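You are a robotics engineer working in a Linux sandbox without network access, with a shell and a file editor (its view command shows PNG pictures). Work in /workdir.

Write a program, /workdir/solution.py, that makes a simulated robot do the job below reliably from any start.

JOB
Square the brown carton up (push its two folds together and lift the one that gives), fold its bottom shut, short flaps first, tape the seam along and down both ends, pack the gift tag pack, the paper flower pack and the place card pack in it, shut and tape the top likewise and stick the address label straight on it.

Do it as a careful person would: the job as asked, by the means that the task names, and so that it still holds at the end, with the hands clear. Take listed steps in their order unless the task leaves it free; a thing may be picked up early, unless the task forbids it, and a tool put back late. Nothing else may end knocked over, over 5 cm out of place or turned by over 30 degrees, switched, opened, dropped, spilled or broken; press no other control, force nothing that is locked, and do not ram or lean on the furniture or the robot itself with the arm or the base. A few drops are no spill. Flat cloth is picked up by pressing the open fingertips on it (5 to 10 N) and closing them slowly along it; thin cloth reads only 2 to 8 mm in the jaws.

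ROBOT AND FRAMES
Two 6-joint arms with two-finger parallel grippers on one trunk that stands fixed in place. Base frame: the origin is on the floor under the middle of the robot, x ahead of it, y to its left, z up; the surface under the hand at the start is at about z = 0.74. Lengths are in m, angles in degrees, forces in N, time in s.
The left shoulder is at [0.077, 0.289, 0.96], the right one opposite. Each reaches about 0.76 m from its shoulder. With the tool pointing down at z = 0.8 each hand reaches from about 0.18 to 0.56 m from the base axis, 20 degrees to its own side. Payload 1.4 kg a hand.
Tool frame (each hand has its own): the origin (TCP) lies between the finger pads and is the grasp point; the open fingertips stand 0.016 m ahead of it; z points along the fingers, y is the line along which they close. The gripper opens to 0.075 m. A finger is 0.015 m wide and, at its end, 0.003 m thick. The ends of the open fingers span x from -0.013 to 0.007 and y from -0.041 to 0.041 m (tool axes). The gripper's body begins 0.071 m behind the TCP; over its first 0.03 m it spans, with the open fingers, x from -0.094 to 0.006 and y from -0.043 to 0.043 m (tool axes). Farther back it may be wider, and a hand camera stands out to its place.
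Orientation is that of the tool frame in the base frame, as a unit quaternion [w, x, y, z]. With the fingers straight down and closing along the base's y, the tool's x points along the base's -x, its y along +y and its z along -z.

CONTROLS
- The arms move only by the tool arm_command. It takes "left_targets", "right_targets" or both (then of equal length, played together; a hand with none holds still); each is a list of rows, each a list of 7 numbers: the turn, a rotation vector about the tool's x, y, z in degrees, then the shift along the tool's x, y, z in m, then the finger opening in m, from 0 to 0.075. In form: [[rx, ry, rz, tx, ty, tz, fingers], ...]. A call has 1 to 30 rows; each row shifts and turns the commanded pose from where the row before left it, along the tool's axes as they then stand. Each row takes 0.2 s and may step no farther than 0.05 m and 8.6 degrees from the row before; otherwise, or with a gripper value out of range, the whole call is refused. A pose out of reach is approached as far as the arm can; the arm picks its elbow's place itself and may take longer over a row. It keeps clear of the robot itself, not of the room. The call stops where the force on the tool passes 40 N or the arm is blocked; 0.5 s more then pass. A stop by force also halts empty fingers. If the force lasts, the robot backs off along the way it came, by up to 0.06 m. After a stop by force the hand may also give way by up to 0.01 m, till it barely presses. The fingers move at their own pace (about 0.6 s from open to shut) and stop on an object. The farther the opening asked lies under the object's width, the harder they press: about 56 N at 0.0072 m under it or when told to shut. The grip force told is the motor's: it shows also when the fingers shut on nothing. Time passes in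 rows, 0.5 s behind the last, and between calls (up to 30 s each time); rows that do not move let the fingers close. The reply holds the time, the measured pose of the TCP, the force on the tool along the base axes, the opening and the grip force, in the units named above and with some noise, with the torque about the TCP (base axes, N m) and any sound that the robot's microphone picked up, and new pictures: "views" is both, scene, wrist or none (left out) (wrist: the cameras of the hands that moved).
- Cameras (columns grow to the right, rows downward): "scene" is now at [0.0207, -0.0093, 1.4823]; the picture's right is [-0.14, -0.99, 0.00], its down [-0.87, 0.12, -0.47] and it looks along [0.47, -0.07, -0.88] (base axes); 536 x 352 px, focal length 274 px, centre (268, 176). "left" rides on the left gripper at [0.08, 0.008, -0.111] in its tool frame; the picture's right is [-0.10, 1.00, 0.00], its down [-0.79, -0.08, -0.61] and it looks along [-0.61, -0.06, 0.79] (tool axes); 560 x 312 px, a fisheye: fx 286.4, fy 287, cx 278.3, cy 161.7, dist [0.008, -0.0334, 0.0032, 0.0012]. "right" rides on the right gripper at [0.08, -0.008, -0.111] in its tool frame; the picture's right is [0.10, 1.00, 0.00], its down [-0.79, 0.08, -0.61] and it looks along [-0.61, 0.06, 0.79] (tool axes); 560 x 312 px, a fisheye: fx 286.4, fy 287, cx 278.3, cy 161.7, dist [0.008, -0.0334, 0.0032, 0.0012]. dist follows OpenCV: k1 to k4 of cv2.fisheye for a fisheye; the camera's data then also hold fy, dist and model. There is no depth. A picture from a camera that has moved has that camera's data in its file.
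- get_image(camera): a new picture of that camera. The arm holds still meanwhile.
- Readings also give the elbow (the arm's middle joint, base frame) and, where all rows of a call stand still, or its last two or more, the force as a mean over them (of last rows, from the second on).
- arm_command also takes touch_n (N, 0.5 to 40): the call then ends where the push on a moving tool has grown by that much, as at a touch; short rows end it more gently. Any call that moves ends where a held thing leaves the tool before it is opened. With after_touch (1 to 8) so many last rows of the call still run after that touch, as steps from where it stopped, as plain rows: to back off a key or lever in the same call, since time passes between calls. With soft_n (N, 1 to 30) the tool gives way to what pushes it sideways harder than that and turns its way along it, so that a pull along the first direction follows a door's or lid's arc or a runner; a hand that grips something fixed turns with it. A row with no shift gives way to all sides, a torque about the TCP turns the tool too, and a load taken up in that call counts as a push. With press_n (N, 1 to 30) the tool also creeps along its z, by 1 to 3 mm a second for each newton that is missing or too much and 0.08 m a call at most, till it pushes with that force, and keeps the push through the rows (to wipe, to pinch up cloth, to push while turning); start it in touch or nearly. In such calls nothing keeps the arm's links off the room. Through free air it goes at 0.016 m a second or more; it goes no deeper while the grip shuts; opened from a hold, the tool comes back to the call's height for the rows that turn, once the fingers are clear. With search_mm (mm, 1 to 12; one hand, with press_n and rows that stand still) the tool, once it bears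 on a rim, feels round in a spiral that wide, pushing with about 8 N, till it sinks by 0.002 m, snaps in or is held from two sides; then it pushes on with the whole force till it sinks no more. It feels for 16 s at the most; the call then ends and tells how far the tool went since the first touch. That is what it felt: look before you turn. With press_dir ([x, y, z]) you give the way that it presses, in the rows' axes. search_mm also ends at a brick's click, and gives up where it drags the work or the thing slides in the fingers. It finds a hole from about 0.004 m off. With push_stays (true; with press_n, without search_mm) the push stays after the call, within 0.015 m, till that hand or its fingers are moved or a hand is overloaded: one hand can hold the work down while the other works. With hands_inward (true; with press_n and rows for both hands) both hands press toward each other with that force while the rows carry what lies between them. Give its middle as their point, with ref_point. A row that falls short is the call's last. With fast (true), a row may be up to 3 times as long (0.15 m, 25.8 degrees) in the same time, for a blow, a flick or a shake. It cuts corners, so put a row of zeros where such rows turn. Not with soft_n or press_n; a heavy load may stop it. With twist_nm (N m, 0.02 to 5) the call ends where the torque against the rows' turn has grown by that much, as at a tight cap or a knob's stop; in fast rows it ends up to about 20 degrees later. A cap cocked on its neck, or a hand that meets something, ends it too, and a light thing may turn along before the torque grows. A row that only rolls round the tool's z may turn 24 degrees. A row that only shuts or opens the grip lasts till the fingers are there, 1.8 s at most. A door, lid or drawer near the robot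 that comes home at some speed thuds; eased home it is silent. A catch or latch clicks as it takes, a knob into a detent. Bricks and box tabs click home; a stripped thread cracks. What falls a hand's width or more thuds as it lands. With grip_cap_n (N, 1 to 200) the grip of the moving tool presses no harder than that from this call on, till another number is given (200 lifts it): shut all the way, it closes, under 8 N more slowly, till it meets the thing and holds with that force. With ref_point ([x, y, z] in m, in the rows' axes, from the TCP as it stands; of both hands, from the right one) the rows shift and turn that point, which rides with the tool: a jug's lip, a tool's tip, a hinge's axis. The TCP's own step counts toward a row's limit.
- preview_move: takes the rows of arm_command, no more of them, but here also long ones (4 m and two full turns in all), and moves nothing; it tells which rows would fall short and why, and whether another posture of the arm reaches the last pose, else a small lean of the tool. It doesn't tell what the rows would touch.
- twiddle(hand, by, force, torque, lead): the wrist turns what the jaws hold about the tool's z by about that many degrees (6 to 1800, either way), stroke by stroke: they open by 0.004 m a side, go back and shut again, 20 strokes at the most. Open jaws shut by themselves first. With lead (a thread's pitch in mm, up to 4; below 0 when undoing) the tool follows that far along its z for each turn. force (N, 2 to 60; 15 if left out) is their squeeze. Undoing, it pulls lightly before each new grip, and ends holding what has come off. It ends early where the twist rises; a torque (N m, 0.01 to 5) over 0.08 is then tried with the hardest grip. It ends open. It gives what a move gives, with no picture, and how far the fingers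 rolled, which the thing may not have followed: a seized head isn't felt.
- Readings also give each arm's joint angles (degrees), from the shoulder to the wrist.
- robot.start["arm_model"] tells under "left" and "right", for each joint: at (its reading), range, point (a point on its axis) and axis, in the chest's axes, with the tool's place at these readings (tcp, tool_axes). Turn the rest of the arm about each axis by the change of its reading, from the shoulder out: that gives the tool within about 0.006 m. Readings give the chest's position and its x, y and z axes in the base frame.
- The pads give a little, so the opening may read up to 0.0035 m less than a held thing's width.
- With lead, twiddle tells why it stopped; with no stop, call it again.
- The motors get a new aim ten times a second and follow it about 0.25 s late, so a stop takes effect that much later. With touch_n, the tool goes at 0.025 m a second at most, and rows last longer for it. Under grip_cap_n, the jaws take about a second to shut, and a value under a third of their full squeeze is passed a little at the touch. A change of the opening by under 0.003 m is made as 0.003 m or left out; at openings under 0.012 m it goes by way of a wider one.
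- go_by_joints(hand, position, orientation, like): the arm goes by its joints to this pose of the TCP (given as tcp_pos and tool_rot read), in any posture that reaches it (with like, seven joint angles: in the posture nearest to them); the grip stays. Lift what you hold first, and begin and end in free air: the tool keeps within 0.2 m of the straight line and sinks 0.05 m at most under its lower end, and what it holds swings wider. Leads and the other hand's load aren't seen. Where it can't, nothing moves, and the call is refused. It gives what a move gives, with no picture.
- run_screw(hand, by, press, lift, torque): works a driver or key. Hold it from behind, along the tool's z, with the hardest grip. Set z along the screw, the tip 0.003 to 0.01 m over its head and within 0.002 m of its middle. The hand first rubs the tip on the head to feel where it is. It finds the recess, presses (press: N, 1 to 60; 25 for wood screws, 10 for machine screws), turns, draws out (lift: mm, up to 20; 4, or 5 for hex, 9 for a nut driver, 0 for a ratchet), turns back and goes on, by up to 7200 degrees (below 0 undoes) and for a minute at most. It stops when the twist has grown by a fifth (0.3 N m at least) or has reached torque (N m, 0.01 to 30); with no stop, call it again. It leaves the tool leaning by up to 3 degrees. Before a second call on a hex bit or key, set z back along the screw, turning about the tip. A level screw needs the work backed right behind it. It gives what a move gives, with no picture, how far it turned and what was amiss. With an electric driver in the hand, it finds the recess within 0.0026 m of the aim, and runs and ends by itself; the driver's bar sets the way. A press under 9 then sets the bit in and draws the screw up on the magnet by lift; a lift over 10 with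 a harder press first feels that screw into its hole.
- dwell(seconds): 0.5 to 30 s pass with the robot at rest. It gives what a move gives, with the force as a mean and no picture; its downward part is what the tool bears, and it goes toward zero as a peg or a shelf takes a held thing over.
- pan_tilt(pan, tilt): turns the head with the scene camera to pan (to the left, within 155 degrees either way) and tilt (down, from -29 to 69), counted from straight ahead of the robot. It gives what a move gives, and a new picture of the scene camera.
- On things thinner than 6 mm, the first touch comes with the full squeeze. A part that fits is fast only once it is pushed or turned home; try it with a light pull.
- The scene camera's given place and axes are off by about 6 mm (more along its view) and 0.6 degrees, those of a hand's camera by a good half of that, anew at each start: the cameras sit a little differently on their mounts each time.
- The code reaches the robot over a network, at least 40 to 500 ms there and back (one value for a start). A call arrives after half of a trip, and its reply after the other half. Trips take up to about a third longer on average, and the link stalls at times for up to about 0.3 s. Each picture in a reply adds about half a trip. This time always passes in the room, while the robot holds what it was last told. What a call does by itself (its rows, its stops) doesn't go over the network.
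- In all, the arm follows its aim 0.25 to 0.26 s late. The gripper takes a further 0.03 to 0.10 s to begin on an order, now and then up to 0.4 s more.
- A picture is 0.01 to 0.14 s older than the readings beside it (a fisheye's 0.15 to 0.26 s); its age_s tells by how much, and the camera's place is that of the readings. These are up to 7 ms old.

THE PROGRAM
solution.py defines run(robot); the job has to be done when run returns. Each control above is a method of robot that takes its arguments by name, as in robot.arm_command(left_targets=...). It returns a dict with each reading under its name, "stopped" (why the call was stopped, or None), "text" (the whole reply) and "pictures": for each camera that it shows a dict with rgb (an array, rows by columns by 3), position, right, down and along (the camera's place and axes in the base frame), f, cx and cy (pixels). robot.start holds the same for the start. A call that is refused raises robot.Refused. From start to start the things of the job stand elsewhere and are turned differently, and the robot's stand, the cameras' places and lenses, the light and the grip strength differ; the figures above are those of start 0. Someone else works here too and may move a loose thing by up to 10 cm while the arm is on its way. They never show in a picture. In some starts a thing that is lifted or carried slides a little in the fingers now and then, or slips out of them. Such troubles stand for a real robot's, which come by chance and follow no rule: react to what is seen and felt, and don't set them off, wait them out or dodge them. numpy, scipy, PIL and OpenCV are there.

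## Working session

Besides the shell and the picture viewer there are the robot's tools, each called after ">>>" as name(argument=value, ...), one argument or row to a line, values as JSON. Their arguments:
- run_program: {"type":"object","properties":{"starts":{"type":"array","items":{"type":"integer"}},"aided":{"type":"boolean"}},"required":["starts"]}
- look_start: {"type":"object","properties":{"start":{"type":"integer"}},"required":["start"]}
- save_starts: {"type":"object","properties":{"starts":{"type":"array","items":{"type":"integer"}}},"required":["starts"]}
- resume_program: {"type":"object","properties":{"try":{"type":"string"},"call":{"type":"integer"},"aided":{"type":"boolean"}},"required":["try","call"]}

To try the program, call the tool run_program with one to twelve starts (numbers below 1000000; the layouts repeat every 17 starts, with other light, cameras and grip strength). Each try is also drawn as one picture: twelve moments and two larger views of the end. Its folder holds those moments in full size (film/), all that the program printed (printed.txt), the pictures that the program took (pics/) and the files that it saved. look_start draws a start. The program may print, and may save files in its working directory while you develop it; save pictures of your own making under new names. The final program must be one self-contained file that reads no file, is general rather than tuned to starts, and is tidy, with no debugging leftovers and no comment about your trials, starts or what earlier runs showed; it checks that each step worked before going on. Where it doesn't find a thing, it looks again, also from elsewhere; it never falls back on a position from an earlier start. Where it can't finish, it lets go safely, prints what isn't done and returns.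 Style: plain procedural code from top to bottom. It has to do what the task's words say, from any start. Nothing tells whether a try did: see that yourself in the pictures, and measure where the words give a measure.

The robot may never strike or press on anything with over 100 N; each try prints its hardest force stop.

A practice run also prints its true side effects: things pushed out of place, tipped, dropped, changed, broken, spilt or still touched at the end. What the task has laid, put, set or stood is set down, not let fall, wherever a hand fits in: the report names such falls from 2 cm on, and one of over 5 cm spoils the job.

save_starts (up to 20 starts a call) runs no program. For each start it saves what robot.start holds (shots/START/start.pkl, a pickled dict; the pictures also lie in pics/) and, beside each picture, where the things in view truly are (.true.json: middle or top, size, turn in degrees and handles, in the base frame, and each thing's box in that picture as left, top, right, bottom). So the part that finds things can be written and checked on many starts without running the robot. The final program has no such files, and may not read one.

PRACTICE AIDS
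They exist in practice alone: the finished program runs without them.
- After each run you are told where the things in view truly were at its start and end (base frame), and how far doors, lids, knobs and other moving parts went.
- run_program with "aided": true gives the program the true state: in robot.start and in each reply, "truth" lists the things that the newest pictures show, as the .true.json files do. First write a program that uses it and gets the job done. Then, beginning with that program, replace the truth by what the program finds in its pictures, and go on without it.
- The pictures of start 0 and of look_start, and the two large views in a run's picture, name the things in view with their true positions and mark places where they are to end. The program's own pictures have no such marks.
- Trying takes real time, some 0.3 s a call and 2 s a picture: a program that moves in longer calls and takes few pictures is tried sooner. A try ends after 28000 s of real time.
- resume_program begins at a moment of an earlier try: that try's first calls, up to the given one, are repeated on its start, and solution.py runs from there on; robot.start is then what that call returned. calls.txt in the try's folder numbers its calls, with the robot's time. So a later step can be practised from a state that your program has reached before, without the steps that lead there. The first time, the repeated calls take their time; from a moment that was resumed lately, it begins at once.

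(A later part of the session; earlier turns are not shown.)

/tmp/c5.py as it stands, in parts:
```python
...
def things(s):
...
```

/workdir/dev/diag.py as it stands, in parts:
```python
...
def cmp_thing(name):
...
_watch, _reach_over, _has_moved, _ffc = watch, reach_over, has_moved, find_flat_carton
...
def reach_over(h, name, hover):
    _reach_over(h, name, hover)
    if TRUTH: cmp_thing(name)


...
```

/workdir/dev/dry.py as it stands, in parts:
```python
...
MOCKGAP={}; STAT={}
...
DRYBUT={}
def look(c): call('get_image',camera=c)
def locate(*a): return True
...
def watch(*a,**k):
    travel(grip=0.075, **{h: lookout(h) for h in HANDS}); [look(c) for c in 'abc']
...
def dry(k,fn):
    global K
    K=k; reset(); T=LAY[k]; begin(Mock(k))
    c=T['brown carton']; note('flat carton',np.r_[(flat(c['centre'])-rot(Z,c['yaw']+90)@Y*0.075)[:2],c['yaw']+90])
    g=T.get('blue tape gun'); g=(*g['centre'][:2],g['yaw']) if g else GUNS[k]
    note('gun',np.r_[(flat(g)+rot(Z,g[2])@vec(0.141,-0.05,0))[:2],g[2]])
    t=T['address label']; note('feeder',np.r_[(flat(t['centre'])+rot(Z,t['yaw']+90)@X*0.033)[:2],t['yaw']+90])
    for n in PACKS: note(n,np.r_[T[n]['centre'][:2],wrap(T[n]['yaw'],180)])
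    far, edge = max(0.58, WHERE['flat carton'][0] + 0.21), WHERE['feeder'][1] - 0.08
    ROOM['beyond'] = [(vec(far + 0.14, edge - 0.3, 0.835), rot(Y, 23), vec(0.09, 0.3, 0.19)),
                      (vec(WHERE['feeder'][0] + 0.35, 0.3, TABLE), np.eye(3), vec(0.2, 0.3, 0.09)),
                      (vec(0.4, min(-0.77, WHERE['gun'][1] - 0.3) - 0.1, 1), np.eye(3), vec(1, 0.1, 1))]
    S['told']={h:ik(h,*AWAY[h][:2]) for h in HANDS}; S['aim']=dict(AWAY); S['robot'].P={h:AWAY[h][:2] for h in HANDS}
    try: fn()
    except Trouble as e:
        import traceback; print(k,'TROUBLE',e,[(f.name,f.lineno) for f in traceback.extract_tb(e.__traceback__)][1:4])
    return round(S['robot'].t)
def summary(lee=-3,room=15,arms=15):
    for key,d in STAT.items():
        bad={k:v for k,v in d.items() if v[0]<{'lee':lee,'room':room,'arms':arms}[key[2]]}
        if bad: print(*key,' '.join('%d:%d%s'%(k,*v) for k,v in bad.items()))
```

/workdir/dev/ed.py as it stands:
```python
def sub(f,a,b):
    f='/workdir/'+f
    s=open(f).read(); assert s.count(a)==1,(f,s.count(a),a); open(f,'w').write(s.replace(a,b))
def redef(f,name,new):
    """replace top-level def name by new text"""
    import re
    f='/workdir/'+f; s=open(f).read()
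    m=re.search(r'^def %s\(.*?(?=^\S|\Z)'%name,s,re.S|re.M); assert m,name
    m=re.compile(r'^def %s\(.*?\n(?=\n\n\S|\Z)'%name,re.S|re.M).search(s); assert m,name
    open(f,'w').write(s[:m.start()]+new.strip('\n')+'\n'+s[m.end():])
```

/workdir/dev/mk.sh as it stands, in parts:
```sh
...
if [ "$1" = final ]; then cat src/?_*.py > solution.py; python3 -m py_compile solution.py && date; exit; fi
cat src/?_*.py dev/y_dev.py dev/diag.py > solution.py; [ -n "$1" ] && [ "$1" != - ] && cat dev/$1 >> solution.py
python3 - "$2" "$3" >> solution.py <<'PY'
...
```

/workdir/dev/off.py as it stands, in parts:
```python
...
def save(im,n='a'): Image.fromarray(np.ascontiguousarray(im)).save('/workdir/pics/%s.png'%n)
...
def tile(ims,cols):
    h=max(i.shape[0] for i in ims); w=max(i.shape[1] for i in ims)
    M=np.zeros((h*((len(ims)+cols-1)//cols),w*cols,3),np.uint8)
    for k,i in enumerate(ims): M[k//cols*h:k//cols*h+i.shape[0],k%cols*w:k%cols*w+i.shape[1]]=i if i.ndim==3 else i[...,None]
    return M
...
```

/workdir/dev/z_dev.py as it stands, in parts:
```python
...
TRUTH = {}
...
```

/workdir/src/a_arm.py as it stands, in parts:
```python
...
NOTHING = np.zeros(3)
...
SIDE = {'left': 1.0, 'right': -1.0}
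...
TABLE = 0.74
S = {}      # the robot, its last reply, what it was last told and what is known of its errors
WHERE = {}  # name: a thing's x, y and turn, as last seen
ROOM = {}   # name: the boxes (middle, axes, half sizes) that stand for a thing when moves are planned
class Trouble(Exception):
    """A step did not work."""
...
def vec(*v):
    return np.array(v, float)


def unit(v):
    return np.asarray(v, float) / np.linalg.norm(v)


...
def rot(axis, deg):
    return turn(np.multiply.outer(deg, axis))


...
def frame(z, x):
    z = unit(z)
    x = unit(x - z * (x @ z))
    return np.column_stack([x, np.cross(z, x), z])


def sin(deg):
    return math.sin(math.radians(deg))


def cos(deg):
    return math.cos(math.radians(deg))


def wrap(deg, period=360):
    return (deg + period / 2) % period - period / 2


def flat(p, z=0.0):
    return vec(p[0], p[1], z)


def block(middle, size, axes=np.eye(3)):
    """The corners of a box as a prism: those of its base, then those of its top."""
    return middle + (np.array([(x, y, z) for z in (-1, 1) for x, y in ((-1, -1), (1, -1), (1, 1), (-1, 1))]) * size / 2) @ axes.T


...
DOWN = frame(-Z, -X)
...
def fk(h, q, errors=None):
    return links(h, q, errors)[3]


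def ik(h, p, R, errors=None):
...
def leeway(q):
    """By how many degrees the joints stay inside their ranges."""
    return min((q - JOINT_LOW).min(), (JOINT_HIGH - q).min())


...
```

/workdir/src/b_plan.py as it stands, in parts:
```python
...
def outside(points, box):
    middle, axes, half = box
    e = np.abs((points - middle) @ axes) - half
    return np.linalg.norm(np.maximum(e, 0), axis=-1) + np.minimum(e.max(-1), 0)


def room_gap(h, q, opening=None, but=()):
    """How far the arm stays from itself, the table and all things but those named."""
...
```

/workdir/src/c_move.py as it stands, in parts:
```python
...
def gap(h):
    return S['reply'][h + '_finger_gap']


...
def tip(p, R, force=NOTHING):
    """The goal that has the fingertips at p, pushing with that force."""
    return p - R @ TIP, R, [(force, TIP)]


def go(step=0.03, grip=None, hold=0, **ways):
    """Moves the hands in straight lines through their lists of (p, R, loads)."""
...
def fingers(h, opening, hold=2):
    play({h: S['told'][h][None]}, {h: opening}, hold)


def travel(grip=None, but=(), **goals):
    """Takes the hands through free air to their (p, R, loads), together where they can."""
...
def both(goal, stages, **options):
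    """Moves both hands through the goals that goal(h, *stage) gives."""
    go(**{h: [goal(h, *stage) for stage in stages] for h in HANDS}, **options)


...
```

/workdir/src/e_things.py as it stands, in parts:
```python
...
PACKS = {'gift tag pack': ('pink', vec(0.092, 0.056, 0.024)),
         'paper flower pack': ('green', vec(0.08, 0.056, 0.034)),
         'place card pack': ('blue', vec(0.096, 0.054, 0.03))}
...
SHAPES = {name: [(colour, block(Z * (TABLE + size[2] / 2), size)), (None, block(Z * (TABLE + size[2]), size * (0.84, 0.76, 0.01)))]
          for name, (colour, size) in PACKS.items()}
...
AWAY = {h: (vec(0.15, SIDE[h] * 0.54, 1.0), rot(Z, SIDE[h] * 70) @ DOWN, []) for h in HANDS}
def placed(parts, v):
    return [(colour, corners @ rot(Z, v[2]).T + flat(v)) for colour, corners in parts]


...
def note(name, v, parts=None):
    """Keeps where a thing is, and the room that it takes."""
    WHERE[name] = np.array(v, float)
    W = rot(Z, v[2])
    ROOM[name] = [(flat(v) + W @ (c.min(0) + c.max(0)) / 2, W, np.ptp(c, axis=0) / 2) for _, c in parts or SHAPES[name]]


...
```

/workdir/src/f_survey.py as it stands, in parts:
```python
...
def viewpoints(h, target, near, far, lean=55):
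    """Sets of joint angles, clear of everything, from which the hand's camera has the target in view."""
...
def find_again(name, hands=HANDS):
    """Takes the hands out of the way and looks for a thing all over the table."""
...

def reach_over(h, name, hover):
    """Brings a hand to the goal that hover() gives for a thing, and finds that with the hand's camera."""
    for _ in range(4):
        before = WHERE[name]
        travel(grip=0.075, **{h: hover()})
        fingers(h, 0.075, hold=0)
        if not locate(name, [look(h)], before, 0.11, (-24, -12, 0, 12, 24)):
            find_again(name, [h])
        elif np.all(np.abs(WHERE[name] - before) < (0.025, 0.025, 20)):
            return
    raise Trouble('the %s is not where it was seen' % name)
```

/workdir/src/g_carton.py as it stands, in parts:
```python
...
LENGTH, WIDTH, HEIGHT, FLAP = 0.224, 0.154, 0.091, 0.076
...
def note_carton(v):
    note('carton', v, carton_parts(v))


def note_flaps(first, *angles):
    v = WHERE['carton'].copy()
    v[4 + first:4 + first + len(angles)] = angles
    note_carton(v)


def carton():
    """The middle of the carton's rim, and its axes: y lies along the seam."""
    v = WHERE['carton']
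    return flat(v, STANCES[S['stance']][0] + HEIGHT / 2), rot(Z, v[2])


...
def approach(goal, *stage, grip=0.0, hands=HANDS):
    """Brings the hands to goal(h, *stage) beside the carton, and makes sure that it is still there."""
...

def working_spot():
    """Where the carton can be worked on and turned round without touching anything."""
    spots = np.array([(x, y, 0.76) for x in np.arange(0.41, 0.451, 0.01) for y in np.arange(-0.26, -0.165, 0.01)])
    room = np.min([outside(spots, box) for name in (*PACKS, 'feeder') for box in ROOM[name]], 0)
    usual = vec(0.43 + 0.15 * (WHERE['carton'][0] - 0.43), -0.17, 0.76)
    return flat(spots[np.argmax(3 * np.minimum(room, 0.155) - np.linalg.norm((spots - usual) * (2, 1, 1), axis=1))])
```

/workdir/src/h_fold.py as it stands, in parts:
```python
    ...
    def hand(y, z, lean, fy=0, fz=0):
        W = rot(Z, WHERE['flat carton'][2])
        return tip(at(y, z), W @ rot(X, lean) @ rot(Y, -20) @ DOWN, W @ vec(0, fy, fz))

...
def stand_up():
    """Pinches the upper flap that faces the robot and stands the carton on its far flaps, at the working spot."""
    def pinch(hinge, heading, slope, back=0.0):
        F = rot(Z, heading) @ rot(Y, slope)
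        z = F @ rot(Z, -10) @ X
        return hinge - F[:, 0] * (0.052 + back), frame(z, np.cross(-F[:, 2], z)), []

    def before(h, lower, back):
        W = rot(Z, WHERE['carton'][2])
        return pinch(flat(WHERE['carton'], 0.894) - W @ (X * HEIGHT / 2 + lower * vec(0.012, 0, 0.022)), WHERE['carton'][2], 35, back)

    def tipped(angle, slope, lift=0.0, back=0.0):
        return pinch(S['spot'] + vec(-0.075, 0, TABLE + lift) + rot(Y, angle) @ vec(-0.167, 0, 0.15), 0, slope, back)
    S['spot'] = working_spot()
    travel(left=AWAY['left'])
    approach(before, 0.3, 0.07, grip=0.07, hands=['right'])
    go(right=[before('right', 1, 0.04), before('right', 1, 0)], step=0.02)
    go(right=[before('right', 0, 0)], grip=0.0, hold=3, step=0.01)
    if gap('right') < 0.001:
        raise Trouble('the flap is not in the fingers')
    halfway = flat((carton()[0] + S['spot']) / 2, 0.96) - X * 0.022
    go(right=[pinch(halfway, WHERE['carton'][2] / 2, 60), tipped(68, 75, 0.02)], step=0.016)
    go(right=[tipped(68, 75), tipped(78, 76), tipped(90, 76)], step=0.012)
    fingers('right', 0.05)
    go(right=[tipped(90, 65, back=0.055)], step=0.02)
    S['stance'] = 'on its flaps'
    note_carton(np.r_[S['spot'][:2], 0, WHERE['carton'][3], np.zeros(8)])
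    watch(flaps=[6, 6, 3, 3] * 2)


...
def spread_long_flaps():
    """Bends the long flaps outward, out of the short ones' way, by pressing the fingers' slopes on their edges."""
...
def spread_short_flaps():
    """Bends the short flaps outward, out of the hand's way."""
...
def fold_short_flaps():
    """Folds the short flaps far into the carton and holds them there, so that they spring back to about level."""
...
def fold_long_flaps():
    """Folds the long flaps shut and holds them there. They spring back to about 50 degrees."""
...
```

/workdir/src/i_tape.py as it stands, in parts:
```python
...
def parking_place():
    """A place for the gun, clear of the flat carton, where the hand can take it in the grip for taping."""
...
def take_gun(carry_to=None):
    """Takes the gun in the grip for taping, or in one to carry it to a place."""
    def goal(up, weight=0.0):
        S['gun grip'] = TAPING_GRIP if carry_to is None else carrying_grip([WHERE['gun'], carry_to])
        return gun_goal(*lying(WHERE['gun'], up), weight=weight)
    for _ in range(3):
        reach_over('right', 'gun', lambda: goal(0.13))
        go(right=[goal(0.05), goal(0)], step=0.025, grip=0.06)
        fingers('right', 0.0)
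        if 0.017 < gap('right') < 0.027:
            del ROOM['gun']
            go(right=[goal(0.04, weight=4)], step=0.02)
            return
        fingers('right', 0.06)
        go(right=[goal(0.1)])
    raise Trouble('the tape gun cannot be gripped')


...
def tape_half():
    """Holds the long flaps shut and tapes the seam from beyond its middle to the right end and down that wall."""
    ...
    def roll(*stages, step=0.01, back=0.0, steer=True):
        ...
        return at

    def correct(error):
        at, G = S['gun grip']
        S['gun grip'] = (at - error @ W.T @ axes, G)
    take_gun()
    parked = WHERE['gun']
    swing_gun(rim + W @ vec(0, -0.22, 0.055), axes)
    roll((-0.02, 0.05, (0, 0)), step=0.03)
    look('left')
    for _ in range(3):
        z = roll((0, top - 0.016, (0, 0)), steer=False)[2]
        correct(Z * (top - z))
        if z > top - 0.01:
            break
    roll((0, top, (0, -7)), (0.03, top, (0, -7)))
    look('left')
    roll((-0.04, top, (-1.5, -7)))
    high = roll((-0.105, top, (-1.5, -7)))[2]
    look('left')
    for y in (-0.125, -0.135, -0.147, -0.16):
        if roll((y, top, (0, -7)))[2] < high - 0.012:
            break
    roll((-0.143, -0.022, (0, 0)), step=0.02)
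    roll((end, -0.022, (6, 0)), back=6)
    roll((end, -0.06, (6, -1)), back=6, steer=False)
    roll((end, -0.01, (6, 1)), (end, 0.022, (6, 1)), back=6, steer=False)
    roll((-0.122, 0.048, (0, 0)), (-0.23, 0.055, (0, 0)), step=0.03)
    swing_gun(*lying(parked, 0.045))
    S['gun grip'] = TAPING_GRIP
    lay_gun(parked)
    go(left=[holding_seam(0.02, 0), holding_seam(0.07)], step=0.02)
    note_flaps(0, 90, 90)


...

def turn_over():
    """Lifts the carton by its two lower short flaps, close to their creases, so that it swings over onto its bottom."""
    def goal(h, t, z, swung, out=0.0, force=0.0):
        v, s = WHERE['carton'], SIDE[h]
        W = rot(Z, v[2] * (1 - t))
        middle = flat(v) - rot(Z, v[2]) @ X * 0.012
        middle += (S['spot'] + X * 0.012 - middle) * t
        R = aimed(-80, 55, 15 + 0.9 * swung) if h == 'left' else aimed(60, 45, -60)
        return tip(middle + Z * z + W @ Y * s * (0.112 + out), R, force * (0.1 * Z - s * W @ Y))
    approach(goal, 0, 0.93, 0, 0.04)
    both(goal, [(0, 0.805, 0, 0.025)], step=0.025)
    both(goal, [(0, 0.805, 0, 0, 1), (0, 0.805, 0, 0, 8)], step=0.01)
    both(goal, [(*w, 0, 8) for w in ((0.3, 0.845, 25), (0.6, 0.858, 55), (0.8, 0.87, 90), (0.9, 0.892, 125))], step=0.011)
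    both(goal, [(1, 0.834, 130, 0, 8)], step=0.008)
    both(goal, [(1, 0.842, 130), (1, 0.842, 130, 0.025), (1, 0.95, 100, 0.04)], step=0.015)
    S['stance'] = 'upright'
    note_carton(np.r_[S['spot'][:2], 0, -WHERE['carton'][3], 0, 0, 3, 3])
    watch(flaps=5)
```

```bash
cd /workdir && cat > /tmp/e1.py <<'E'
exec(open('/workdir/dev/ed.py').read())
redef('src/i_tape.py','turn_over','''
def tip_over():
    """Clasps the carton's end walls near the robot and lifts it, so that it swings over and lies with its open end to the robot."""
    def goal(h, angle, x, z, out=0.0, force=0.0):
        v, s = WHERE['carton'], SIDE[h]
        W = rot(Z, v[2] * (1 - angle / 90))
        R = rot(Y, angle - 55) @ rot(X, -58) @ rot(Z, 20) if h == 'left' else rot(Y, 0.55 * angle - 70) @ rot(X, 42) @ rot(Z, -45)
        return tip(flat(v) + (lies - flat(v)) * angle / 90 + W @ vec(x, s * (0.117 + out), z), R @ DOWN, force * (0.1 * Z - s * W @ Y))
    lies = vec(0.425, S['spot'][1], 0)
    approach(goal, 0, -0.055, 0.87, 0.035)
    both(goal, [(0, -0.055, 0.838, 0.012)], step=0.02)
    both(goal, [(0, -0.055, 0.838, 0, 1), (0, -0.055, 0.838, 0, 10)], step=0.008)
    both(goal, [(*w, 0, 10) for w in ((15, -0.045, 0.87), (30, -0.03, 0.894), (45, -0.02, 0.909), (65, -0.01, 0.915), (90, 0, 0.908))], step=0.012)
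    both(goal, [(90, -0.008, 0.885, 0, 10), (90, -0.023, 0.871, 0, 10)], step=0.008)
    both(goal, [(90, -0.023, 0.874), (90, -0.023, 0.874, 0.02), (60, -0.03, 0.92, 0.04)], step=0.015)
    S['stance'] = 'lying'
    note_carton(np.r_[lies[:2], 0, -WHERE['carton'][3], np.zeros(4)])
    watch(flaps=5)
''')
sub('src/i_tape.py','''    for y in (-0.125, -0.135, -0.147, -0.16):
        if roll((y, top, (0, -7)))[2] < high - 0.012:
            break
    roll((-0.143, -0.022, (0, 0)), step=0.02)
    roll((end, -0.022, (6, 0)), back=6)
    roll((end, -0.06, (6, -1)), back=6, steer=False)
    roll((end, -0.01, (6, 1)), (end, 0.022, (6, 1)), back=6, steer=False)
''','''    roll((-0.112, top, (0, -6)), steer=False)
    roll((-0.124, top - 0.006, (0, -2.5)), steer=False)
    roll((-0.132, -0.008, (0, -0.5)), steer=False)
    roll((end, -0.016, (6, 0)), back=6, steer=False)
    roll((end, -0.06, (6, -1)), back=6, steer=False)
    roll((end, -0.01, (6, 1)), back=6, steer=False)
    roll((end, 0.022, (6, 1)), back=6, steer=False)
''')
sub('src/i_tape.py',"    high = roll((-0.105, top, (-1.5, -7)))[2]\n    look('left')\n","    roll((-0.1, top, (-1.5, -7)))\n")
sub('src/i_tape.py',"    roll((-0.02, 0.05, (0, 0)), step=0.03)\n    look('left')\n","    roll((-0.02, 0.05, (0, 0)), step=0.03)\n")
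sub('src/i_tape.py',"(0.03, top, (0, -7)))\n    look('left')\n","(0.03, top, (0, -7)))\n")
sub('src/i_tape.py','''    for _ in range(3):
        reach_over('right', 'gun', lambda: goal(0.13))
''','''    for _ in range(5):
        if not reach_over('right', 'gun', goal(0.13)):
            continue
''')
redef('src/f_survey.py','reach_over','''
def reach_over(h, name, hover):
    """Brings a hand over a thing and finds that with the hand's camera. Tells whether it is still about where it was."""
    before = WHERE[name]
    travel(grip=0.075, **{h: hover})
    fingers(h, 0.075, hold=0)
    if locate(name, [look(h)], before, 0.11, (-24, -12, 0, 12, 24)):
        return np.all(np.abs(WHERE[name] - before) < (0.025, 0.025, 20))
    find_again(name, [h])
    return False
''')
sub('src/f_survey.py',"    far, edge = max(","    S['table edge'] = min(WHERE['flat carton'][0] - 0.12, *(WHERE[name][0] - 0.035 for name in PACKS))\n    far, edge = max(")
sub('src/h_fold.py','''stands the carton on its far flaps, at the working spot."""''','''stands the carton on its far end, at the working spot."""''')
sub('src/h_fold.py',"vec(-0.167, 0, 0.15), 0, slope, back)\n    S['spot'] = working_spot()\n","vec(-HEIGHT - (0.004 if taped else FLAP), 0, 0.15), 0, slope, back)\n    taped = len(WHERE['carton']) == 8\n    S['spot'] = working_spot()\n")
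sub('src/h_fold.py',"/ 2, 0.96) - X * 0.022","/ 2, 0.935 if taped else 0.96) - X * 0.022")
sub('src/h_fold.py','''    S['stance'] = 'on its flaps'
    note_carton(np.r_[S['spot'][:2], 0, WHERE['carton'][3], np.zeros(8)])
    watch(flaps=[6, 6, 3, 3] * 2)
''','''    S['stance'] = 'upright' if taped else 'on its flaps'
    note_carton(np.r_[S['spot'][:2], 0, WHERE['carton'][3:]])
    watch(flaps=5)
''')
sub('dev/diag.py','''    _reach_over(h, name, hover)
    if TRUTH: cmp_thing(name)
''','''    r = _reach_over(h, name, hover)
    if TRUTH: cmp_thing(name)
    return r
''')
E
python3 /tmp/e1.py && cat > src/j_pack.py <<'E'


# ---------------------------------------------------------------- packing

FLOOR = 0.008
# Per pack: its place across the carton, its turn, how far the hand leans away from the wall, and the height that it lies on.
# All of them stay near the middle, where the short flaps pass over them.
BERTHS = {'gift tag pack': (0.03, 90, 14, FLOOR), 'paper flower pack': (-0.03, 90, -14, FLOOR), 'place card pack': (-0.022, 0, 0, FLOOR + 0.034)}


def pack_goal(name, v, grip, up=0.0):
    """A hand's goal at a pack; the grip is the hand's turn against it and its lean about the line of the jaws."""
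    return flat(v, TABLE + PACKS[name][1][2] - 0.003 + up), rot(Z, v[2] + grip[0]) @ rot(Y, grip[1]) @ DOWN, []


def ease(h, name, v, grip):
    """Above 0 where a hand can take a pack so, and the higher the more easily."""
    q = ik(h, *pack_goal(name, v, grip, 0.015)[:2])
    return leeway(q) - 3 if leeway(q) < 3 else min(leeway(q) - 3, 1000 * room_gap(h, q, 0.07, but=[name]) + 4)


def ferry_plan(name):
    """A grip for the left hand, and a free place to which it brings a pack for the right hand."""
    grips = sorted(((half, lean) for half in (0, 180) for lean in (0, 15, -15, 30, -30)),
                   key=lambda grip: abs(grip[1]) / 15 - min(5, ease('left', name, WHERE[name], grip)))
    places = [vec(x, y, heading) for x in np.arange(max(0.28, S['table edge'] + 0.06), 0.48, 0.025)
              for y in np.arange(-0.05, 0.15, 0.025) for heading in range(-90, 90, 30)]
    boxes = [box for other in ROOM if other != name for box in ROOM[other]]

    def worth(v):
        ends = flat(v, TABLE + 0.02) + np.outer((-0.025, 0, 0.025), rot(Z, v[2]) @ X)
        return min(8, 1000 * min(outside(ends, box).min() for box in boxes) - 50, max(ease('right', name, v, (half, 0)) for half in (0, 180)))
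    good = [(worth(v), v) for v in places]
    for grip in grips[:4]:
        options = [(min(w, ease('left', name, v, (grip[0] + half, grip[1]))), v + (0, 0, half)) for w, v in good if w > 0 for half in (0, 180)]
        best = max(options, key=lambda o: o[0] - abs(wrap(o[1][2] - WHERE[name][2])) / 60, default=(0, None))
        if best[0] > 0:
            return grip, best[1]
    raise Trouble('no place to hand the %s over' % name)


def holds_pack(h):
    return 0.04 < gap(h) < 0.064


def take_pack(h, name, grip):
    """Tells whether the hand has taken the pack up."""
    if not reach_over(h, name, pack_goal(name, WHERE[name], grip, 0.08)):
        return False
    go(**{h: [pack_goal(name, WHERE[name], grip, up) for up in (0.035, 0.008, 0)]}, step=0.02)
    fingers(h, 0.0)
    if not holds_pack(h):
        fingers(h, 0.075)
    go(**{h: [pack_goal(name, WHERE[name], grip, 0.05)]}, step=0.02)
    if holds_pack(h):
        S['load'][h] = np.array([(x * cos(grip[1]), 0, 0.012 + x * sin(grip[1]), 0.028) for x in (-0.025, 0, 0.025)])
        del ROOM[name]
    return holds_pack(h)


def let_go(h, opening):
    fingers(h, opening)
    S['load'][h] = np.zeros((0, 4))


def ferry(name):
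    """Brings a pack to where the right hand reaches it."""
    grip, v = ferry_plan(name)
    travel(right=AWAY['right'])
    if take_pack('left', name, grip):
        travel(left=pack_goal(name, v, grip, 0.05))
        go(left=[pack_goal(name, v, grip, up) for up in (0.01, 0)], step=0.015)
        let_go('left', 0.075)
        go(left=[pack_goal(name, v, grip, 0.06)])
        note(name, v)
    travel(left=AWAY['left'])


def put_in(name):
    """Sets the pack in the right hand down in the carton."""
    def goal(x, up, lean):
        rim, W = carton()
        z = TABLE + level + (PACKS[name][1][2] - 0.003) * cos(lean) + 0.028 * sin(abs(lean)) + up
        return flat(rim + W @ X * x, z), W @ rot(Y, -lean) @ rot(Z, -heading) @ DOWN, []
    x, heading, lean, level = BERTHS[name]
    over = goal(0 if heading else x, 0.17 - level, 15)
    travel(right=over)
    if holds_pack('right'):
        go(right=[goal(0.3 * x if heading else x, 0.075 - level, 0.7 * lean), goal(x, 0.012, lean)], step=0.025)
        go(right=[goal(x, 0, lean)], step=0.008)
    let_go('right', 0.066)
    go(right=[goal(x - 0.03 * sin(lean), 0.03, lean), goal(0.3 * x if heading else x, 0.08 - level, 0.7 * lean), over], step=0.025)


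def pack(name):
    for _ in range(6):
        grip = max(((half, 0) for half in (0, 180)), key=lambda grip: ease('right', name, WHERE[name], grip))
        if ease('right', name, WHERE[name], grip) < -1:
            ferry(name)
        elif take_pack('right', name, grip):
            return put_in(name)
    raise Trouble('the %s cannot be taken' % name)


# ---------------------------------------------------------------- the label

def pinching(heading, slope):
    """The left hand's axes when it holds the label by one end, and that points toward a heading."""
    return rot(Z, heading) @ rot(Y, slope) @ frame(X, LABEL_SIDE * Y)


LABEL_SIDE = 1


def take_label():
    def goal(back, up=0.0):
        v = WHERE['feeder']
        return tip(flat(v, 0.815 + up) - rot(Z, v[2]) @ X * (0.068 + back), pinching(v[2], 30))
    for _ in range(4):
        views = viewpoints('left', flat(WHERE['feeder'], 0.81), 0.2, 0.28, 40)
        view = views[np.linalg.norm(views - ik('left', *goal(0.05, 0.03)[:2]), axis=1).argmin()]
        if reach_over('left', 'feeder', (*fk('left', view), [])):
            travel(grip=0.03, left=goal(0.052, 0.03))
            go(left=[goal(0)], step=0.015)
            fingers('left', 0.0)
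            go(left=[goal(0.02, 0.01), goal(0.05, 0.04)], step=0.01)
            go(left=[goal(0.06, 0.09)], step=0.02)
            S['load']['left'] = np.array([(0, 0, z, 0.035) for z in (0.035, 0.075)])
            return
    raise Trouble('the label cannot be taken')


def stick_label():
    """Lays the label on the near half of the top, its free end first, and presses it on."""
    def holder(y, up):
        rim, W = carton()
        return tip(rim + W @ vec(-0.036, y, 0.004 + up), pinching(WHERE['carton'][2] - 90, 20))

    def presser(y, up, down=0.0):
        rim, W = carton()
        return tip(rim + W @ vec(-0.036, y, 0.004 + up), W @ rot(X, 8) @ rot(Z, -90) @ DOWN, -Z * down)

    def dabs(*places):
        go(right=[goal for y in places for goal in (presser(y, 0.008), presser(y, 0, 1), presser(y, 0, 6), presser(y, 0.008))], step=0.012)
    travel(grip=0.036, right=presser(-0.1, 0.05))
    travel(left=holder(0.03, 0.075))
    go(left=[holder(0.03, 0.032), holder(0.0335, 0.016), holder(0.035, 0.006)], step=0.008)
    look('scene')
    go(right=[presser(-0.04, 0.025)], step=0.02)
    dabs(-0.04, -0.02)
    go(right=[presser(0, 0.008), presser(0, 0, 1), presser(0, 0, 6)], step=0.012)
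    look('right')
    let_go('left', 0.012)
    go(left=[holder(0.065, 0.006), holder(0.1, 0.03), holder(0.17, 0.06)], step=0.01)
    look('right')
    go(right=[presser(0, 0.008)], step=0.012)
    dabs(0.02, 0.04)
    go(right=[presser(0.02, 0.06)], step=0.02)
E
cat > /tmp/d2.py <<'E'
exec(open('/workdir/dev/dry.py').read())
def job():
    MOCKGAP.update(right=0.054,left=0.054)
    S['table edge'] = min(WHERE['flat carton'][0] - 0.12, *(WHERE[name][0] - 0.035 for name in PACKS))
    park=parking_place(); note('gun',park)
    v=WHERE['flat carton']; del ROOM['flat carton']; S['stance']='lying'; note_carton(np.r_[v[:2],np.zeros(10)])
    S['spot']=working_spot(); 
    S['stance']='on its flaps'; note_carton(np.r_[S['spot'][:2],0,0,90,90,90,90,0,0,0,0])
    tip_over(); stand_up(); spread_long_flaps(); spread_short_flaps()
    travel(left=AWAY['left'])
    for n in PACKS: pack(n)
    fold_short_flaps(); fold_long_flaps(); note_flaps(0,90,90); watch()
    take_label(); stick_label()
_f=ferry
def ferry(n):
    _f(n); print(n[0:2],WHERE[n].round(2),end=' ')
DRYBUT.update(take_pack=tuple(PACKS),ferry=tuple(PACKS),take_label=('feeder',))
for k in map(int,sys.argv[1:]):
    t=time.time(); print(k,dry(k,job),round(time.time()-t))
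summary()
E
python3 /tmp/d2.py 0 3 10 15
```

```text
pa [ 0.35  0.03 60.  ] pl [ 0.35  0.05 30.  ] 0 277 29
pa [  0.28   0.05 -90.  ] pl [  0.28   0.05 -90.  ] 3 286 37
gi [  0.36   0.   -30.  ] pl [ 0.33 -0.02 60.  ] 10 287 27
gi [ 0.28  0.03 30.  ] pa [ 0.28  0.03 30.  ] pl [0.28 0.05 0.  ] 15 305 36
tip_over left room 3:10feed19
tip_over right room 15:10plate31
spread_short_flaps right lee 10:-5J6-
let_go both arms 0:-17 3:-17 10:-16 15:-17
take_pack left room 0:-11feed42 3:-4feed35 10:13feed42 15:-4feed37
let_go left room 10:8plac33 15:-2plac37
fold_short_flaps right lee 0:-6J6- 3:-6J6- 10:-14J6- 15:-6J6-
stick_label both arms 0:-17 3:-17 10:-16 15:-17
stick_label left lee 0:-6J6- 3:-6J6- 15:-6J6-
dabs both arms 0:-18 3:-18 10:-18 15:-18
```

```bash
cd /workdir && cat > /tmp/d3.py <<'E'
exec(open('/workdir/dev/dry.py').read())
for sd in (1,-1):
    LABEL_SIDE=sd
    print('side',sd)
    for sp in ((0.41,-0.17),(0.45,-0.17),(0.41,-0.26),(0.45,-0.26)):
        print(sp,[ik('left',*tip(vec(sp[0]-0.036,sp[1]+0.035,0.843),pinching(-90+d,sl))[:2]).round()[3:].tolist() for d,sl in ((0,20),(0,28),(15,20))])
    out=[]
    for k in range(17):
        t=LAY[k]['address label']; W=rot(Z,t['yaw']+90); e=flat(t['centre'],0.815)-W@X*0.035
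        out.append((round(t['yaw']+90),[round(leeway(ik('left',*tip(e-W@X*b+Z*u,pinching(t['yaw']+90,30))[:2]))) for b,u in ((0,0),(0.06,0.04))]))
    print(out)
def job():
    MOCKGAP.update(right=0.054,left=0.054)
    v=WHERE['flat carton']; del ROOM['flat carton']; S['stance']='lying'; note_carton(np.r_[v[:2],np.zeros(10)])
    S['spot']=working_spot(); S['stance']='upright'; note_carton(np.r_[S['spot'][:2],0,0,-12,-12,-24,-24])
    o=[]
    for n in PACKS:
        r=max(ease('right',n,WHERE[n],(h,0)) for h in (0,180))
        l=[round(max(ease('left',n,WHERE[n],(h,le)) for h in (0,180))) for le in (0,15,-15,30,-30)]
        o.append('%s r%d l%s'%(n[:2],r,l) if r<0 else '%s R%d'%(n[:2],r)); del ROOM[n]
    print(K,S['spot'][:2].round(2),*o)
for k in range(17): dry(k,job)
E
python3 /tmp/d3.py
```

```text
side 1
(0.41, -0.17) [[-48.0, 48.0, -109.0], [-30.0, 52.0, -115.0], [-58.0, 68.0, -99.0]]
(0.45, -0.17) [[-41.0, 44.0, -112.0], [-23.0, 49.0, -118.0], [-53.0, 63.0, -101.0]]
(0.41, -0.26) [[-40.0, 55.0, -105.0], [-24.0, 58.0, -109.0], [-47.0, 75.0, -96.0]]
(0.45, -0.26) [[-34.0, 52.0, -107.0], [-18.0, 55.0, -112.0], [-42.0, 71.0, -97.0]]
[(0, [49, 39]), (0, [34, 22]), (-2, [45, 35]), (-4, [32, 22]), (-7, [40, 33]), (33, [28, 26]), (7, [42, 37]), (11, [39, 34]), (11, [35, 30]), (31, [-11, -11]), (6, [46, 41]), (-3, [45, 48]), (23, [32, 29]), (-17, [23, 23]), (11, [36, 32]), (0, [14, 6]), (12, [41, 35])]
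side -1
(0.41, -0.17) [[-32.0, 41.0, 65.0], [-14.0, 45.0, 58.0], [-48.0, 57.0, 76.0]]
(0.45, -0.17) [[-23.0, 38.0, 63.0], [-6.0, 43.0, 56.0], [-41.0, 54.0, 75.0]]
(0.41, -0.26) [[-26.0, 48.0, 71.0], [-10.0, 52.0, 65.0], [-39.0, 65.0, 80.0]]
(0.45, -0.26) [[-18.0, 45.0, 69.0], [-1.0, 49.0, 63.0], [-33.0, 62.0, 79.0]]
[(0, [11, 7]), (0, [21, 13]), (-2, [11, 8]), (-4, [16, 9]), (-7, [19, 18]), (33, [-26, -39]), (7, [1, -4]), (11, [-3, -10]), (11, [-7, -18]), (31, [-30, -41]), (6, [6, 2]), (-3, [13, 11]), (23, [-15, -23]), (-17, [35, 37]), (11, [-6, -15]), (0, [4, -8]), (12, [2, -6])]
0 [ 0.43 -0.17] gi R5 pa r-20 l[33, 33, 34, 16, 28] pl r-49 l[-2, -1, 8, 3, 16]
1 [ 0.43 -0.17] gi r-6 l[23, -1, 24, 5, 25] pa r-51 l[33, 33, 29, 29, 27] pl r-60 l[3, 8, 10, 13, 21]
2 [ 0.42 -0.17] gi R23 pa r-25 l[31, 30, 32, 27, 22] pl r-24 l[15, -8, 30, -27, 31]
3 [ 0.42 -0.17] gi R23 pa r-26 l[33, 33, 26, 18, 18] pl r-16 l[6, -3, 7, 2, 8]
4 [ 0.43 -0.17] gi r-22 l[-22, -25, -7, -26, 18] pa r-16 l[33, 30, 34, 13, 26] pl r-11 l[0, -6, -1, -5, 1]
5 [ 0.43 -0.17] gi R20 pa r-53 l[33, 33, 34, 27, 35] pl r-43 l[29, -2, 23, -7, 12]
6 [ 0.44 -0.19] gi R1 pa r-31 l[33, 22, 34, 30, 32] pl r-49 l[19, 10, 14, 12, 11]
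7 [ 0.44 -0.17] gi r-9 l[-6, 4, -7, 9, -1] pa r-35 l[33, 28, 34, 34, 26] pl r-7 l[-14, -6, -13, -9, 9]
8 [ 0.41 -0.17] gi R15 pa r-4 l[5, 11, -5, 12, 0] pl R6
9 [ 0.44 -0.18] gi r-10 l[-8, -4, -14, -1, -22] pa r-49 l[31, 33, 24, 33, 17] pl r-13 l[-20, -5, -5, -4, 4]
10 [ 0.45 -0.24] gi r-25 l[-25, -24, -19, -40, 5] pa R17 pl r-35 l[29, 20, 30, 22, 31]
11 [ 0.44 -0.18] gi r-3 l[-26, -28, -22, -27, 5] pa r-24 l[33, 26, 34, 9, 35] pl r-27 l[-14, -19, -14, -18, 7]
12 [ 0.44 -0.2 ] gi r-11 l[-11, -2, -5, 2, -6] pa r-19 l[33, 13, 34, 1, 35] pl r-44 l[-8, -7, -1, -18, 4]
13 [ 0.44 -0.17] gi r-31 l[23, 17, 24, 3, 25] pa r-59 l[31, 30, 33, 31, 30] pl r-87 l[15, -26, 30, -54, 31]
14 [ 0.44 -0.21] gi r-20 l[-4, 1, -10, 4, -2] pa R10 pl r-35 l[5, 2, 1, 0, -5]
15 [ 0.41 -0.17] gi r-22 l[-22, 7, -21, 6, -5] pa r-32 l[-16, 3, -43, 22, -8] pl r-14 l[7, -8, 23, -15, 31]
16 [ 0.43 -0.17] gi r-8 l[7, -16, 24, -13, 25] pa r-63 l[33, 33, 34, 34, 30] pl r-24 l[-6, -2, 0, -15, -9]
```

```bash
cd /workdir && cat > /tmp/d4.py <<'E'
exec(open('/workdir/dev/dry.py').read())
ims=[]
def job():
    v=WHERE['flat carton']; del ROOM['flat carton']; S['stance']='lying'; note_carton(np.r_[v[:2],np.zeros(10)])
    S['spot']=working_spot(); S['stance']='upright'; note_carton(np.r_[S['spot'][:2],0,0,-12,-12,-24,-24])
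    im=np.full((230,260,3),255,np.uint8)
    def px(p): return np.round(np.c_[(0.36-p[:,1])*400,(0.72-p[:,0])*400]).astype(np.int32)
    for n,col in (('gift tag pack',(230,80,160)),('paper flower pack',(60,170,60)),('place card pack',(60,100,230)),('feeder',(0,0,0)),('carton',(170,120,50))):
        for m,A,h in ROOM[n]: cv2.polylines(im,[px(block(m,2*h,A)[:4])],True,col,1)
    cv2.putText(im,str(K),(3,14),0,0.5,(0,0,0)); cv2.rectangle(im,(0,0),(259,229),(150,150,150)); ims.append(im)
for k in (0,4,7,9,10,11,12,14,15,16): dry(k,job)
save(tile(ims,5))
t=LAY[9]['address label']; print(t)
W=rot(Z,t['yaw']+90); e=flat(t['centre'],0.815)-W@X*0.035
for d in (0,-10,-20):
    for sl in (30,22):
        print(d,sl,ik('left',*tip(e,W@rot(Y,sl)@rot(Z,d)@frame(X,Y))[:2]).round())
E
python3 /tmp/d4.py
```

```text
{'name': 'address label', 'centre': [0.621, 0.046, 0.815], 'size': [0.064, 0.1, 0.0], 'yaw': -59.0, 'tilt': 0, 'foot_top_z': [0.814, 0.816]}
0 30 [ 43.  89.  11.  55. 146. -30.]
0 22 [ 44.  83.  31.  33. 154. -35.]
-10 30 [ 43.  66.  61.  13. 140. -41.]
-10 22 [ 44.  68.  66.  -2. 147. -49.]
-20 30 [ 41.  58.  80.  -9. 132. -50.]
-20 22 [ 43.  61.  83. -23. 138. -58.]
```

View /workdir/pics/a.png

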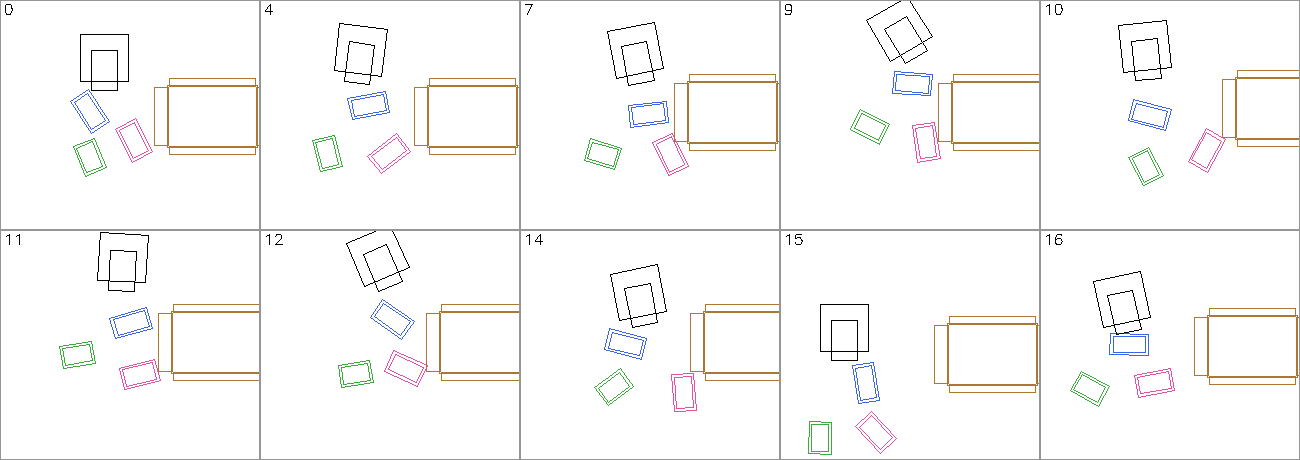

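```bash
cd /workdir && cat > /tmp/e1.py <<'E'
exec(open('/workdir/dev/ed.py').read())
f='src/j_pack.py'
s=open('/workdir/'+f).read()
a=s.index('def pack_goal'); b=s.index('def put_in')
s=s[:a]+'''def pack_goal(name, v, up=0.0):
    """The right hand's goal at a pack; v is where the pack lies, turned as the hand is."""
    return flat(v, TABLE + PACKS[name][1][2] - 0.003 + up), rot(Z, v[2]) @ DOWN, []


def ease(h, goal, opening, name):
    """How well a hand gets to a goal at a thing: the least of its joints' leeway (degrees) and its room (mm)."""
    q = ik(h, *goal[:2])
    return leeway(q) if leeway(q) < 0 else min(leeway(q), 1000 * room_gap(h, q, opening, but=[name]) + 6)


def best_grip(name, v):
    """How well the right hand takes a pack at a place, and with which turn against it."""
    return max((ease('right', pack_goal(name, v + (0, 0, half), 0.012), 0.07, name), half) for half in (0, 180))


def slide(name):
    """Slides a pack under the left fingertips to where the right hand can take it."""
    def goal(v, up, force=NOTHING):
        return tip(flat(v, TABLE + PACKS[name][1][2] + up), R, force)

    def worth(to):
        corners = np.vstack([placed(SHAPES[name], start + (to - start) * t)[0][1] for t in np.linspace(0.2, 1, 9)])
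        room = min(outside(corners, box).min() for other in ROOM if other != name for box in ROOM[other])
        return min(12, best_grip(name, to)[0]) + 400 * min(0, room - 0.012) - 15 * np.linalg.norm(to - start)
    start = WHERE[name]
    to = max((vec(x, y, start[2]) for x in np.arange(max(0.26, S['table edge'] + 0.06), 0.47, 0.02) for y in np.arange(-0.08, 0.15, 0.02)), key=worth)
    R = max((rot(Y, -lean) @ rot(Z, heading) @ DOWN for lean in (0, 12, 24) for heading in range(-180, 180, 30)),
            key=lambda R: min(15, *(ease('left', tip(flat(v, 0.78), R), 0.02, name) for v in (start, to))) - 10 * R[0, 2])
    if reach_over('left', name, goal(start, 0.075)):
        drag = 2.5 * unit(flat(to - WHERE[name])) - 5 * Z
        go(left=[goal(WHERE[name], 0.012)], grip=0.02, step=0.02)
        go(left=[goal(WHERE[name], 0), goal(WHERE[name], 0, -5 * Z)], step=0.007)
        go(left=[goal(WHERE[name] + (to - WHERE[name]) * 0.05, 0, drag), goal(to, 0, drag)], step=0.016)
        go(left=[goal(to, 0), goal(to, 0.05)], step=0.02)
        note(name, to)
    travel(left=AWAY['left'])


def holds_pack():
    return 0.04 < gap('right') < 0.064


def take_pack(name, half):
    """Tells whether the right hand has taken the pack up."""
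    def goal(up):
        return pack_goal(name, WHERE[name] + (0, 0, turned - WHERE[name][2] + wrap(WHERE[name][2] - turned, 180)), up)
    turned = WHERE[name][2] + half
    if not reach_over('right', name, goal(0.08)):
        return False
    go(right=[goal(0.035), goal(0.008), goal(0)], grip=0.072, step=0.02)
    fingers('right', 0.0)
    if not holds_pack():
        fingers('right', 0.075)
    go(right=[goal(0.05)], step=0.02)
    if holds_pack():
        S['load']['right'] = np.array([(x, 0, 0.012, 0.028) for x in (-0.025, 0, 0.025)])
        del ROOM[name]
    return holds_pack()


def let_go(h, opening):
    fingers(h, opening)
    S['load'][h] = np.zeros((0, 4))


'''+s[b:]
open('/workdir/'+f,'w').write(s)
sub(f,"pack_goal(name, WHERE[name] + (0, 0, turned - WHERE[name][2] + wrap(WHERE[name][2] - turned, 180)), up)\n    turned = WHERE[name][2] + half\n","pack_goal(name, WHERE[name] + (0, 0, half), up)\n")
sub(f,"    if holds_pack('right'):\n        go(right=[goal(0.3","    if holds_pack():\n        go(right=[goal(0.3")
redef(f,'pack','''
def pack(name):
    for _ in range(7):
        well, half = best_grip(name, WHERE[name])
        if well < 2:
            slide(name)
        elif take_pack(name, half):
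            return put_in(name)
    raise Trouble('the %s cannot be taken' % name)
''')
redef(f,'pinching','''
def pinching(heading, slope, skew):
    """The left hand's axes when it holds the label by one end, and that points toward a heading."""
    return rot(Z, heading) @ rot(Y, slope) @ rot(Z, skew) @ frame(X, Y)
''')
sub(f,"LABEL_SIDE = 1\n\n\n","")
sub(f,"pinching(v[2], 30))\n    for _ in range(4):\n","pinching(v[2], 30, S['skew']))\n    for _ in range(4):\n        for S['skew'] in (0, -10, -20, -30):\n            if leeway(ik('left', *goal(0)[:2])) > 12:\n                break\n")
sub(f,"- 90, 20))","- 90, 20, S['skew']))")
sub('src/g_carton.py','''def working_spot():
    """Where the carton can be worked on and turned round without touching anything."""''','''def working_spot(wanted):
    """Where the carton can be worked on, with its middle about that far from the other things."""''')
sub('src/g_carton.py',"for name in (*PACKS, 'feeder') for box in ROOM[name]]","for name in (*PACKS, 'feeder') for box in ROOM.get(name, ())]")
sub('src/g_carton.py',"np.minimum(room, 0.155)","np.minimum(room, wanted)")
sub('src/h_fold.py',"working_spot()","working_spot(0.2 if taped else 0.155)")
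E
python3 /tmp/e1.py; python3 - <<'E'
s=open('/tmp/d2.py').read()
s=s.replace("S['spot']=working_spot(); ","S['spot']=working_spot(0.155); ").replace("_f=ferry","_f=slide").replace("def ferry(n):\n    _f(n); print(n[0:2],WHERE[n].round(2),end=' ')","def slide(n):\n    a=WHERE[n]; _f(n); print(n[0:2],a[:2].round(2),WHERE[n][:2].round(2),round(best_grip(n,WHERE[n])[0]),end=' ')").replace("ferry=tuple","slide=tuple")
s=s.replace("tip_over(); stand_up();","tip_over(); stand_up(); print(S['spot'][:2].round(2),end=' ');").replace("    fold_short_flaps(); fold_long_flaps(); note_flaps(0,90,90); watch()\n","    fold_short_flaps(); fold_long_flaps(); MOCKGAP.update(right=0.022); tape_half(); S['spot']=working_spot(0.155); note_carton(np.r_[S['spot'][:2],WHERE['carton'][2:]]); watch()\n").replace("DRYBUT.update(","DRYBUT.update(take_gun=('gun',),reach_over=('gun',),lay_gun=('gun',),")
open('/tmp/d2.py','w').write(s)
E
(python3 /tmp/d2.py 0 1 4 7 9 10 11 > /tmp/o1 2>&1 & python3 /tmp/d2.py 12 13 14 15 16 3 8 > /tmp/o2 2>&1; wait; cat /tmp/o1 /tmp/o2)
```

```text
[ 0.43 -0.2 ] pa [0.33 0.14] [0.35 0.08] 15 pl [0.44 0.14] [0.37 0.06] 15 0 327 29
[ 0.43 -0.17] gi [0.33 0.12] [0.33 0.1 ] 16 pa [0.31 0.29] [0.33 0.1 ] 17 pl [0.43 0.18] [0.35 0.08] 13 1 353 30
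[ 0.43 -0.2 ] pa [0.34 0.19] [0.36 0.08] 14 pl [0.46 0.09] [0.36 0.08] 17 4 332 27
[ 0.44 -0.22] pa [0.34 0.15] [0.36 0.02] 14 pl [0.44 0.04] [0.4  0.06] 12 7 329 29
[ 0.43 -0.23] pa [0.4  0.14] [0.39 0.04] 16 pl [0.51 0.03] [0.41 0.04] 14 9 333 29
[ 0.45 -0.26] gi [ 0.34 -0.06] [ 0.35 -0.04] 12 pl [0.43 0.09] [0.39 0.04] 18 10 334 26
[ 0.44 -0.22] gi [0.36 0.01] [0.38 0.06] 20 pa [0.41 0.17] [0.38 0.06] 17 11 328 26
spread_long_flaps right lee 10:-4J4+
spread_short_flaps right lee 9:-5J6- 10:-7J6-
let_go both arms 0:-17 1:-17 4:-17 7:-17 9:-19 10:-17 11:-17
fold_short_flaps right lee 0:-9J6- 1:-6J6- 4:-9J6- 7:-11J6- 9:-13J6- 10:-15J6- 11:-11J6-
fold_long_flaps left lee 10:-8J3-
stick_label both arms 0:-17 1:-17 4:-17 7:-17 9:-19 10:-17 11:-17
stick_label left lee 0:-6J6- 1:-6J6- 4:-6J6- 7:-6J6- 9:-11J6- 10:-6J6- 11:-6J6-
dabs both arms 0:-18 1:-18 4:-18 7:-18 9:-21 10:-18 11:-18
/workdir/src/a_arm.py:32: RuntimeWarning: invalid value encountered in divide
  return np.asarray(v, float) / np.linalg.norm(v)
[ 0.43 -0.25] pa [0.36 0.12] [0.39 0.06] 17 pl [0.5  0.03] [0.43 0.  ] 13 12 331 26
[ 0.43 -0.17] gi [0.39 0.11] [0.41 0.  ] -7 Traceback (most recent call last):
  File "/tmp/d2.py", line 19, in <module>
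    t=time.time(); print(k,dry(k,job),round(time.time()-t))
                           ~~~^^^^^^^
  File "<string>", line 71, in dry
  File "/tmp/d2.py", line 11, in job
    for n in PACKS: pack(n)
                    ~~~~^^^
  File "/workdir/src/j_pack.py", line 96, in pack
    slide(name)
    ~~~~~^^^^^^
  File "/tmp/d2.py", line 16, in slide
    a=WHERE[n]; _f(n); print(n[0:2],a[:2].round(2),WHERE[n][:2].round(2),round(best_grip(n,WHERE[n])[0]),end=' ')
                ~~^^^
  File "/workdir/src/j_pack.py", line 44, in slide
    go(left=[goal(WHERE[name] + (to - WHERE[name]) * 0.05, 0, drag), goal(to, 0, drag)], step=0.016)
    ~~^^^^^^^^^^^^^^^^^^^^^^^^^^^^^^^^^^^^^^^^^^^^^^^^^^^^^^^^^^^^^^^^^^^^^^^^^^^^^^^^^^^^^^^^^^^^^^
  File "/workdir/src/c_move.py", line 87, in go
    part[h] = [order_for(h, a[0] + (b[0] - a[0]) * t, a[1] @ turn(v * t),
               ~~~~~~~~~^^^^^^^^^^^^^^^^^^^^^^^^^^^^^^^^^^^^^^^^^^^^^^^^^
                         [(f * (1 - t), at) for f, at in a[2]] + [(f * t, at) for f, at in b[2]])
                         ^^^^^^^^^^^^^^^^^^^^^^^^^^^^^^^^^^^^^^^^^^^^^^^^^^^^^^^^^^^^^^^^^^^^^^^^
  File "<string>", line 36, in order_for
  File "/workdir/src/c_move.py", line 68, in order_for
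    q = within_reach(h, p, R, loads[0][1] if loads else NOTHING, JOINT_LOW - np.minimum(first, 0), JOINT_HIGH - np.maximum(first, 0))
  File "<string>", line 39, in within_reach
  File "/workdir/src/c_move.py", line 59, in within_reach
    return least_squares(wrong, np.clip(q, low + 0.1, high - 0.1), bounds=(low, high), xtol=1e-5, ftol=1e-5).x
           ~~~~~~~~~~~~~^^^^^^^^^^^^^^^^^^^^^^^^^^^^^^^^^^^^^^^^^^^^^^^^^^^^^^^^^^^^^^^^^^^^^^^^^^^^^^^^^^^^
    return func(*args, **kwargs)
    raise ValueError("Initial guess is outside of provided bounds")
ValueError: Initial guess is outside of provided bounds
```

```bash
cd /workdir && sed -i 's/working_spot()/working_spot(0.2)/; s/for k in (0,4,7,9,10,11,12,14,15,16)/for k in (1,2,5,6,13)/; /^t=LAY/,$d' /tmp/d4.py && python3 /tmp/d4.py
```

```text
(no output)
```

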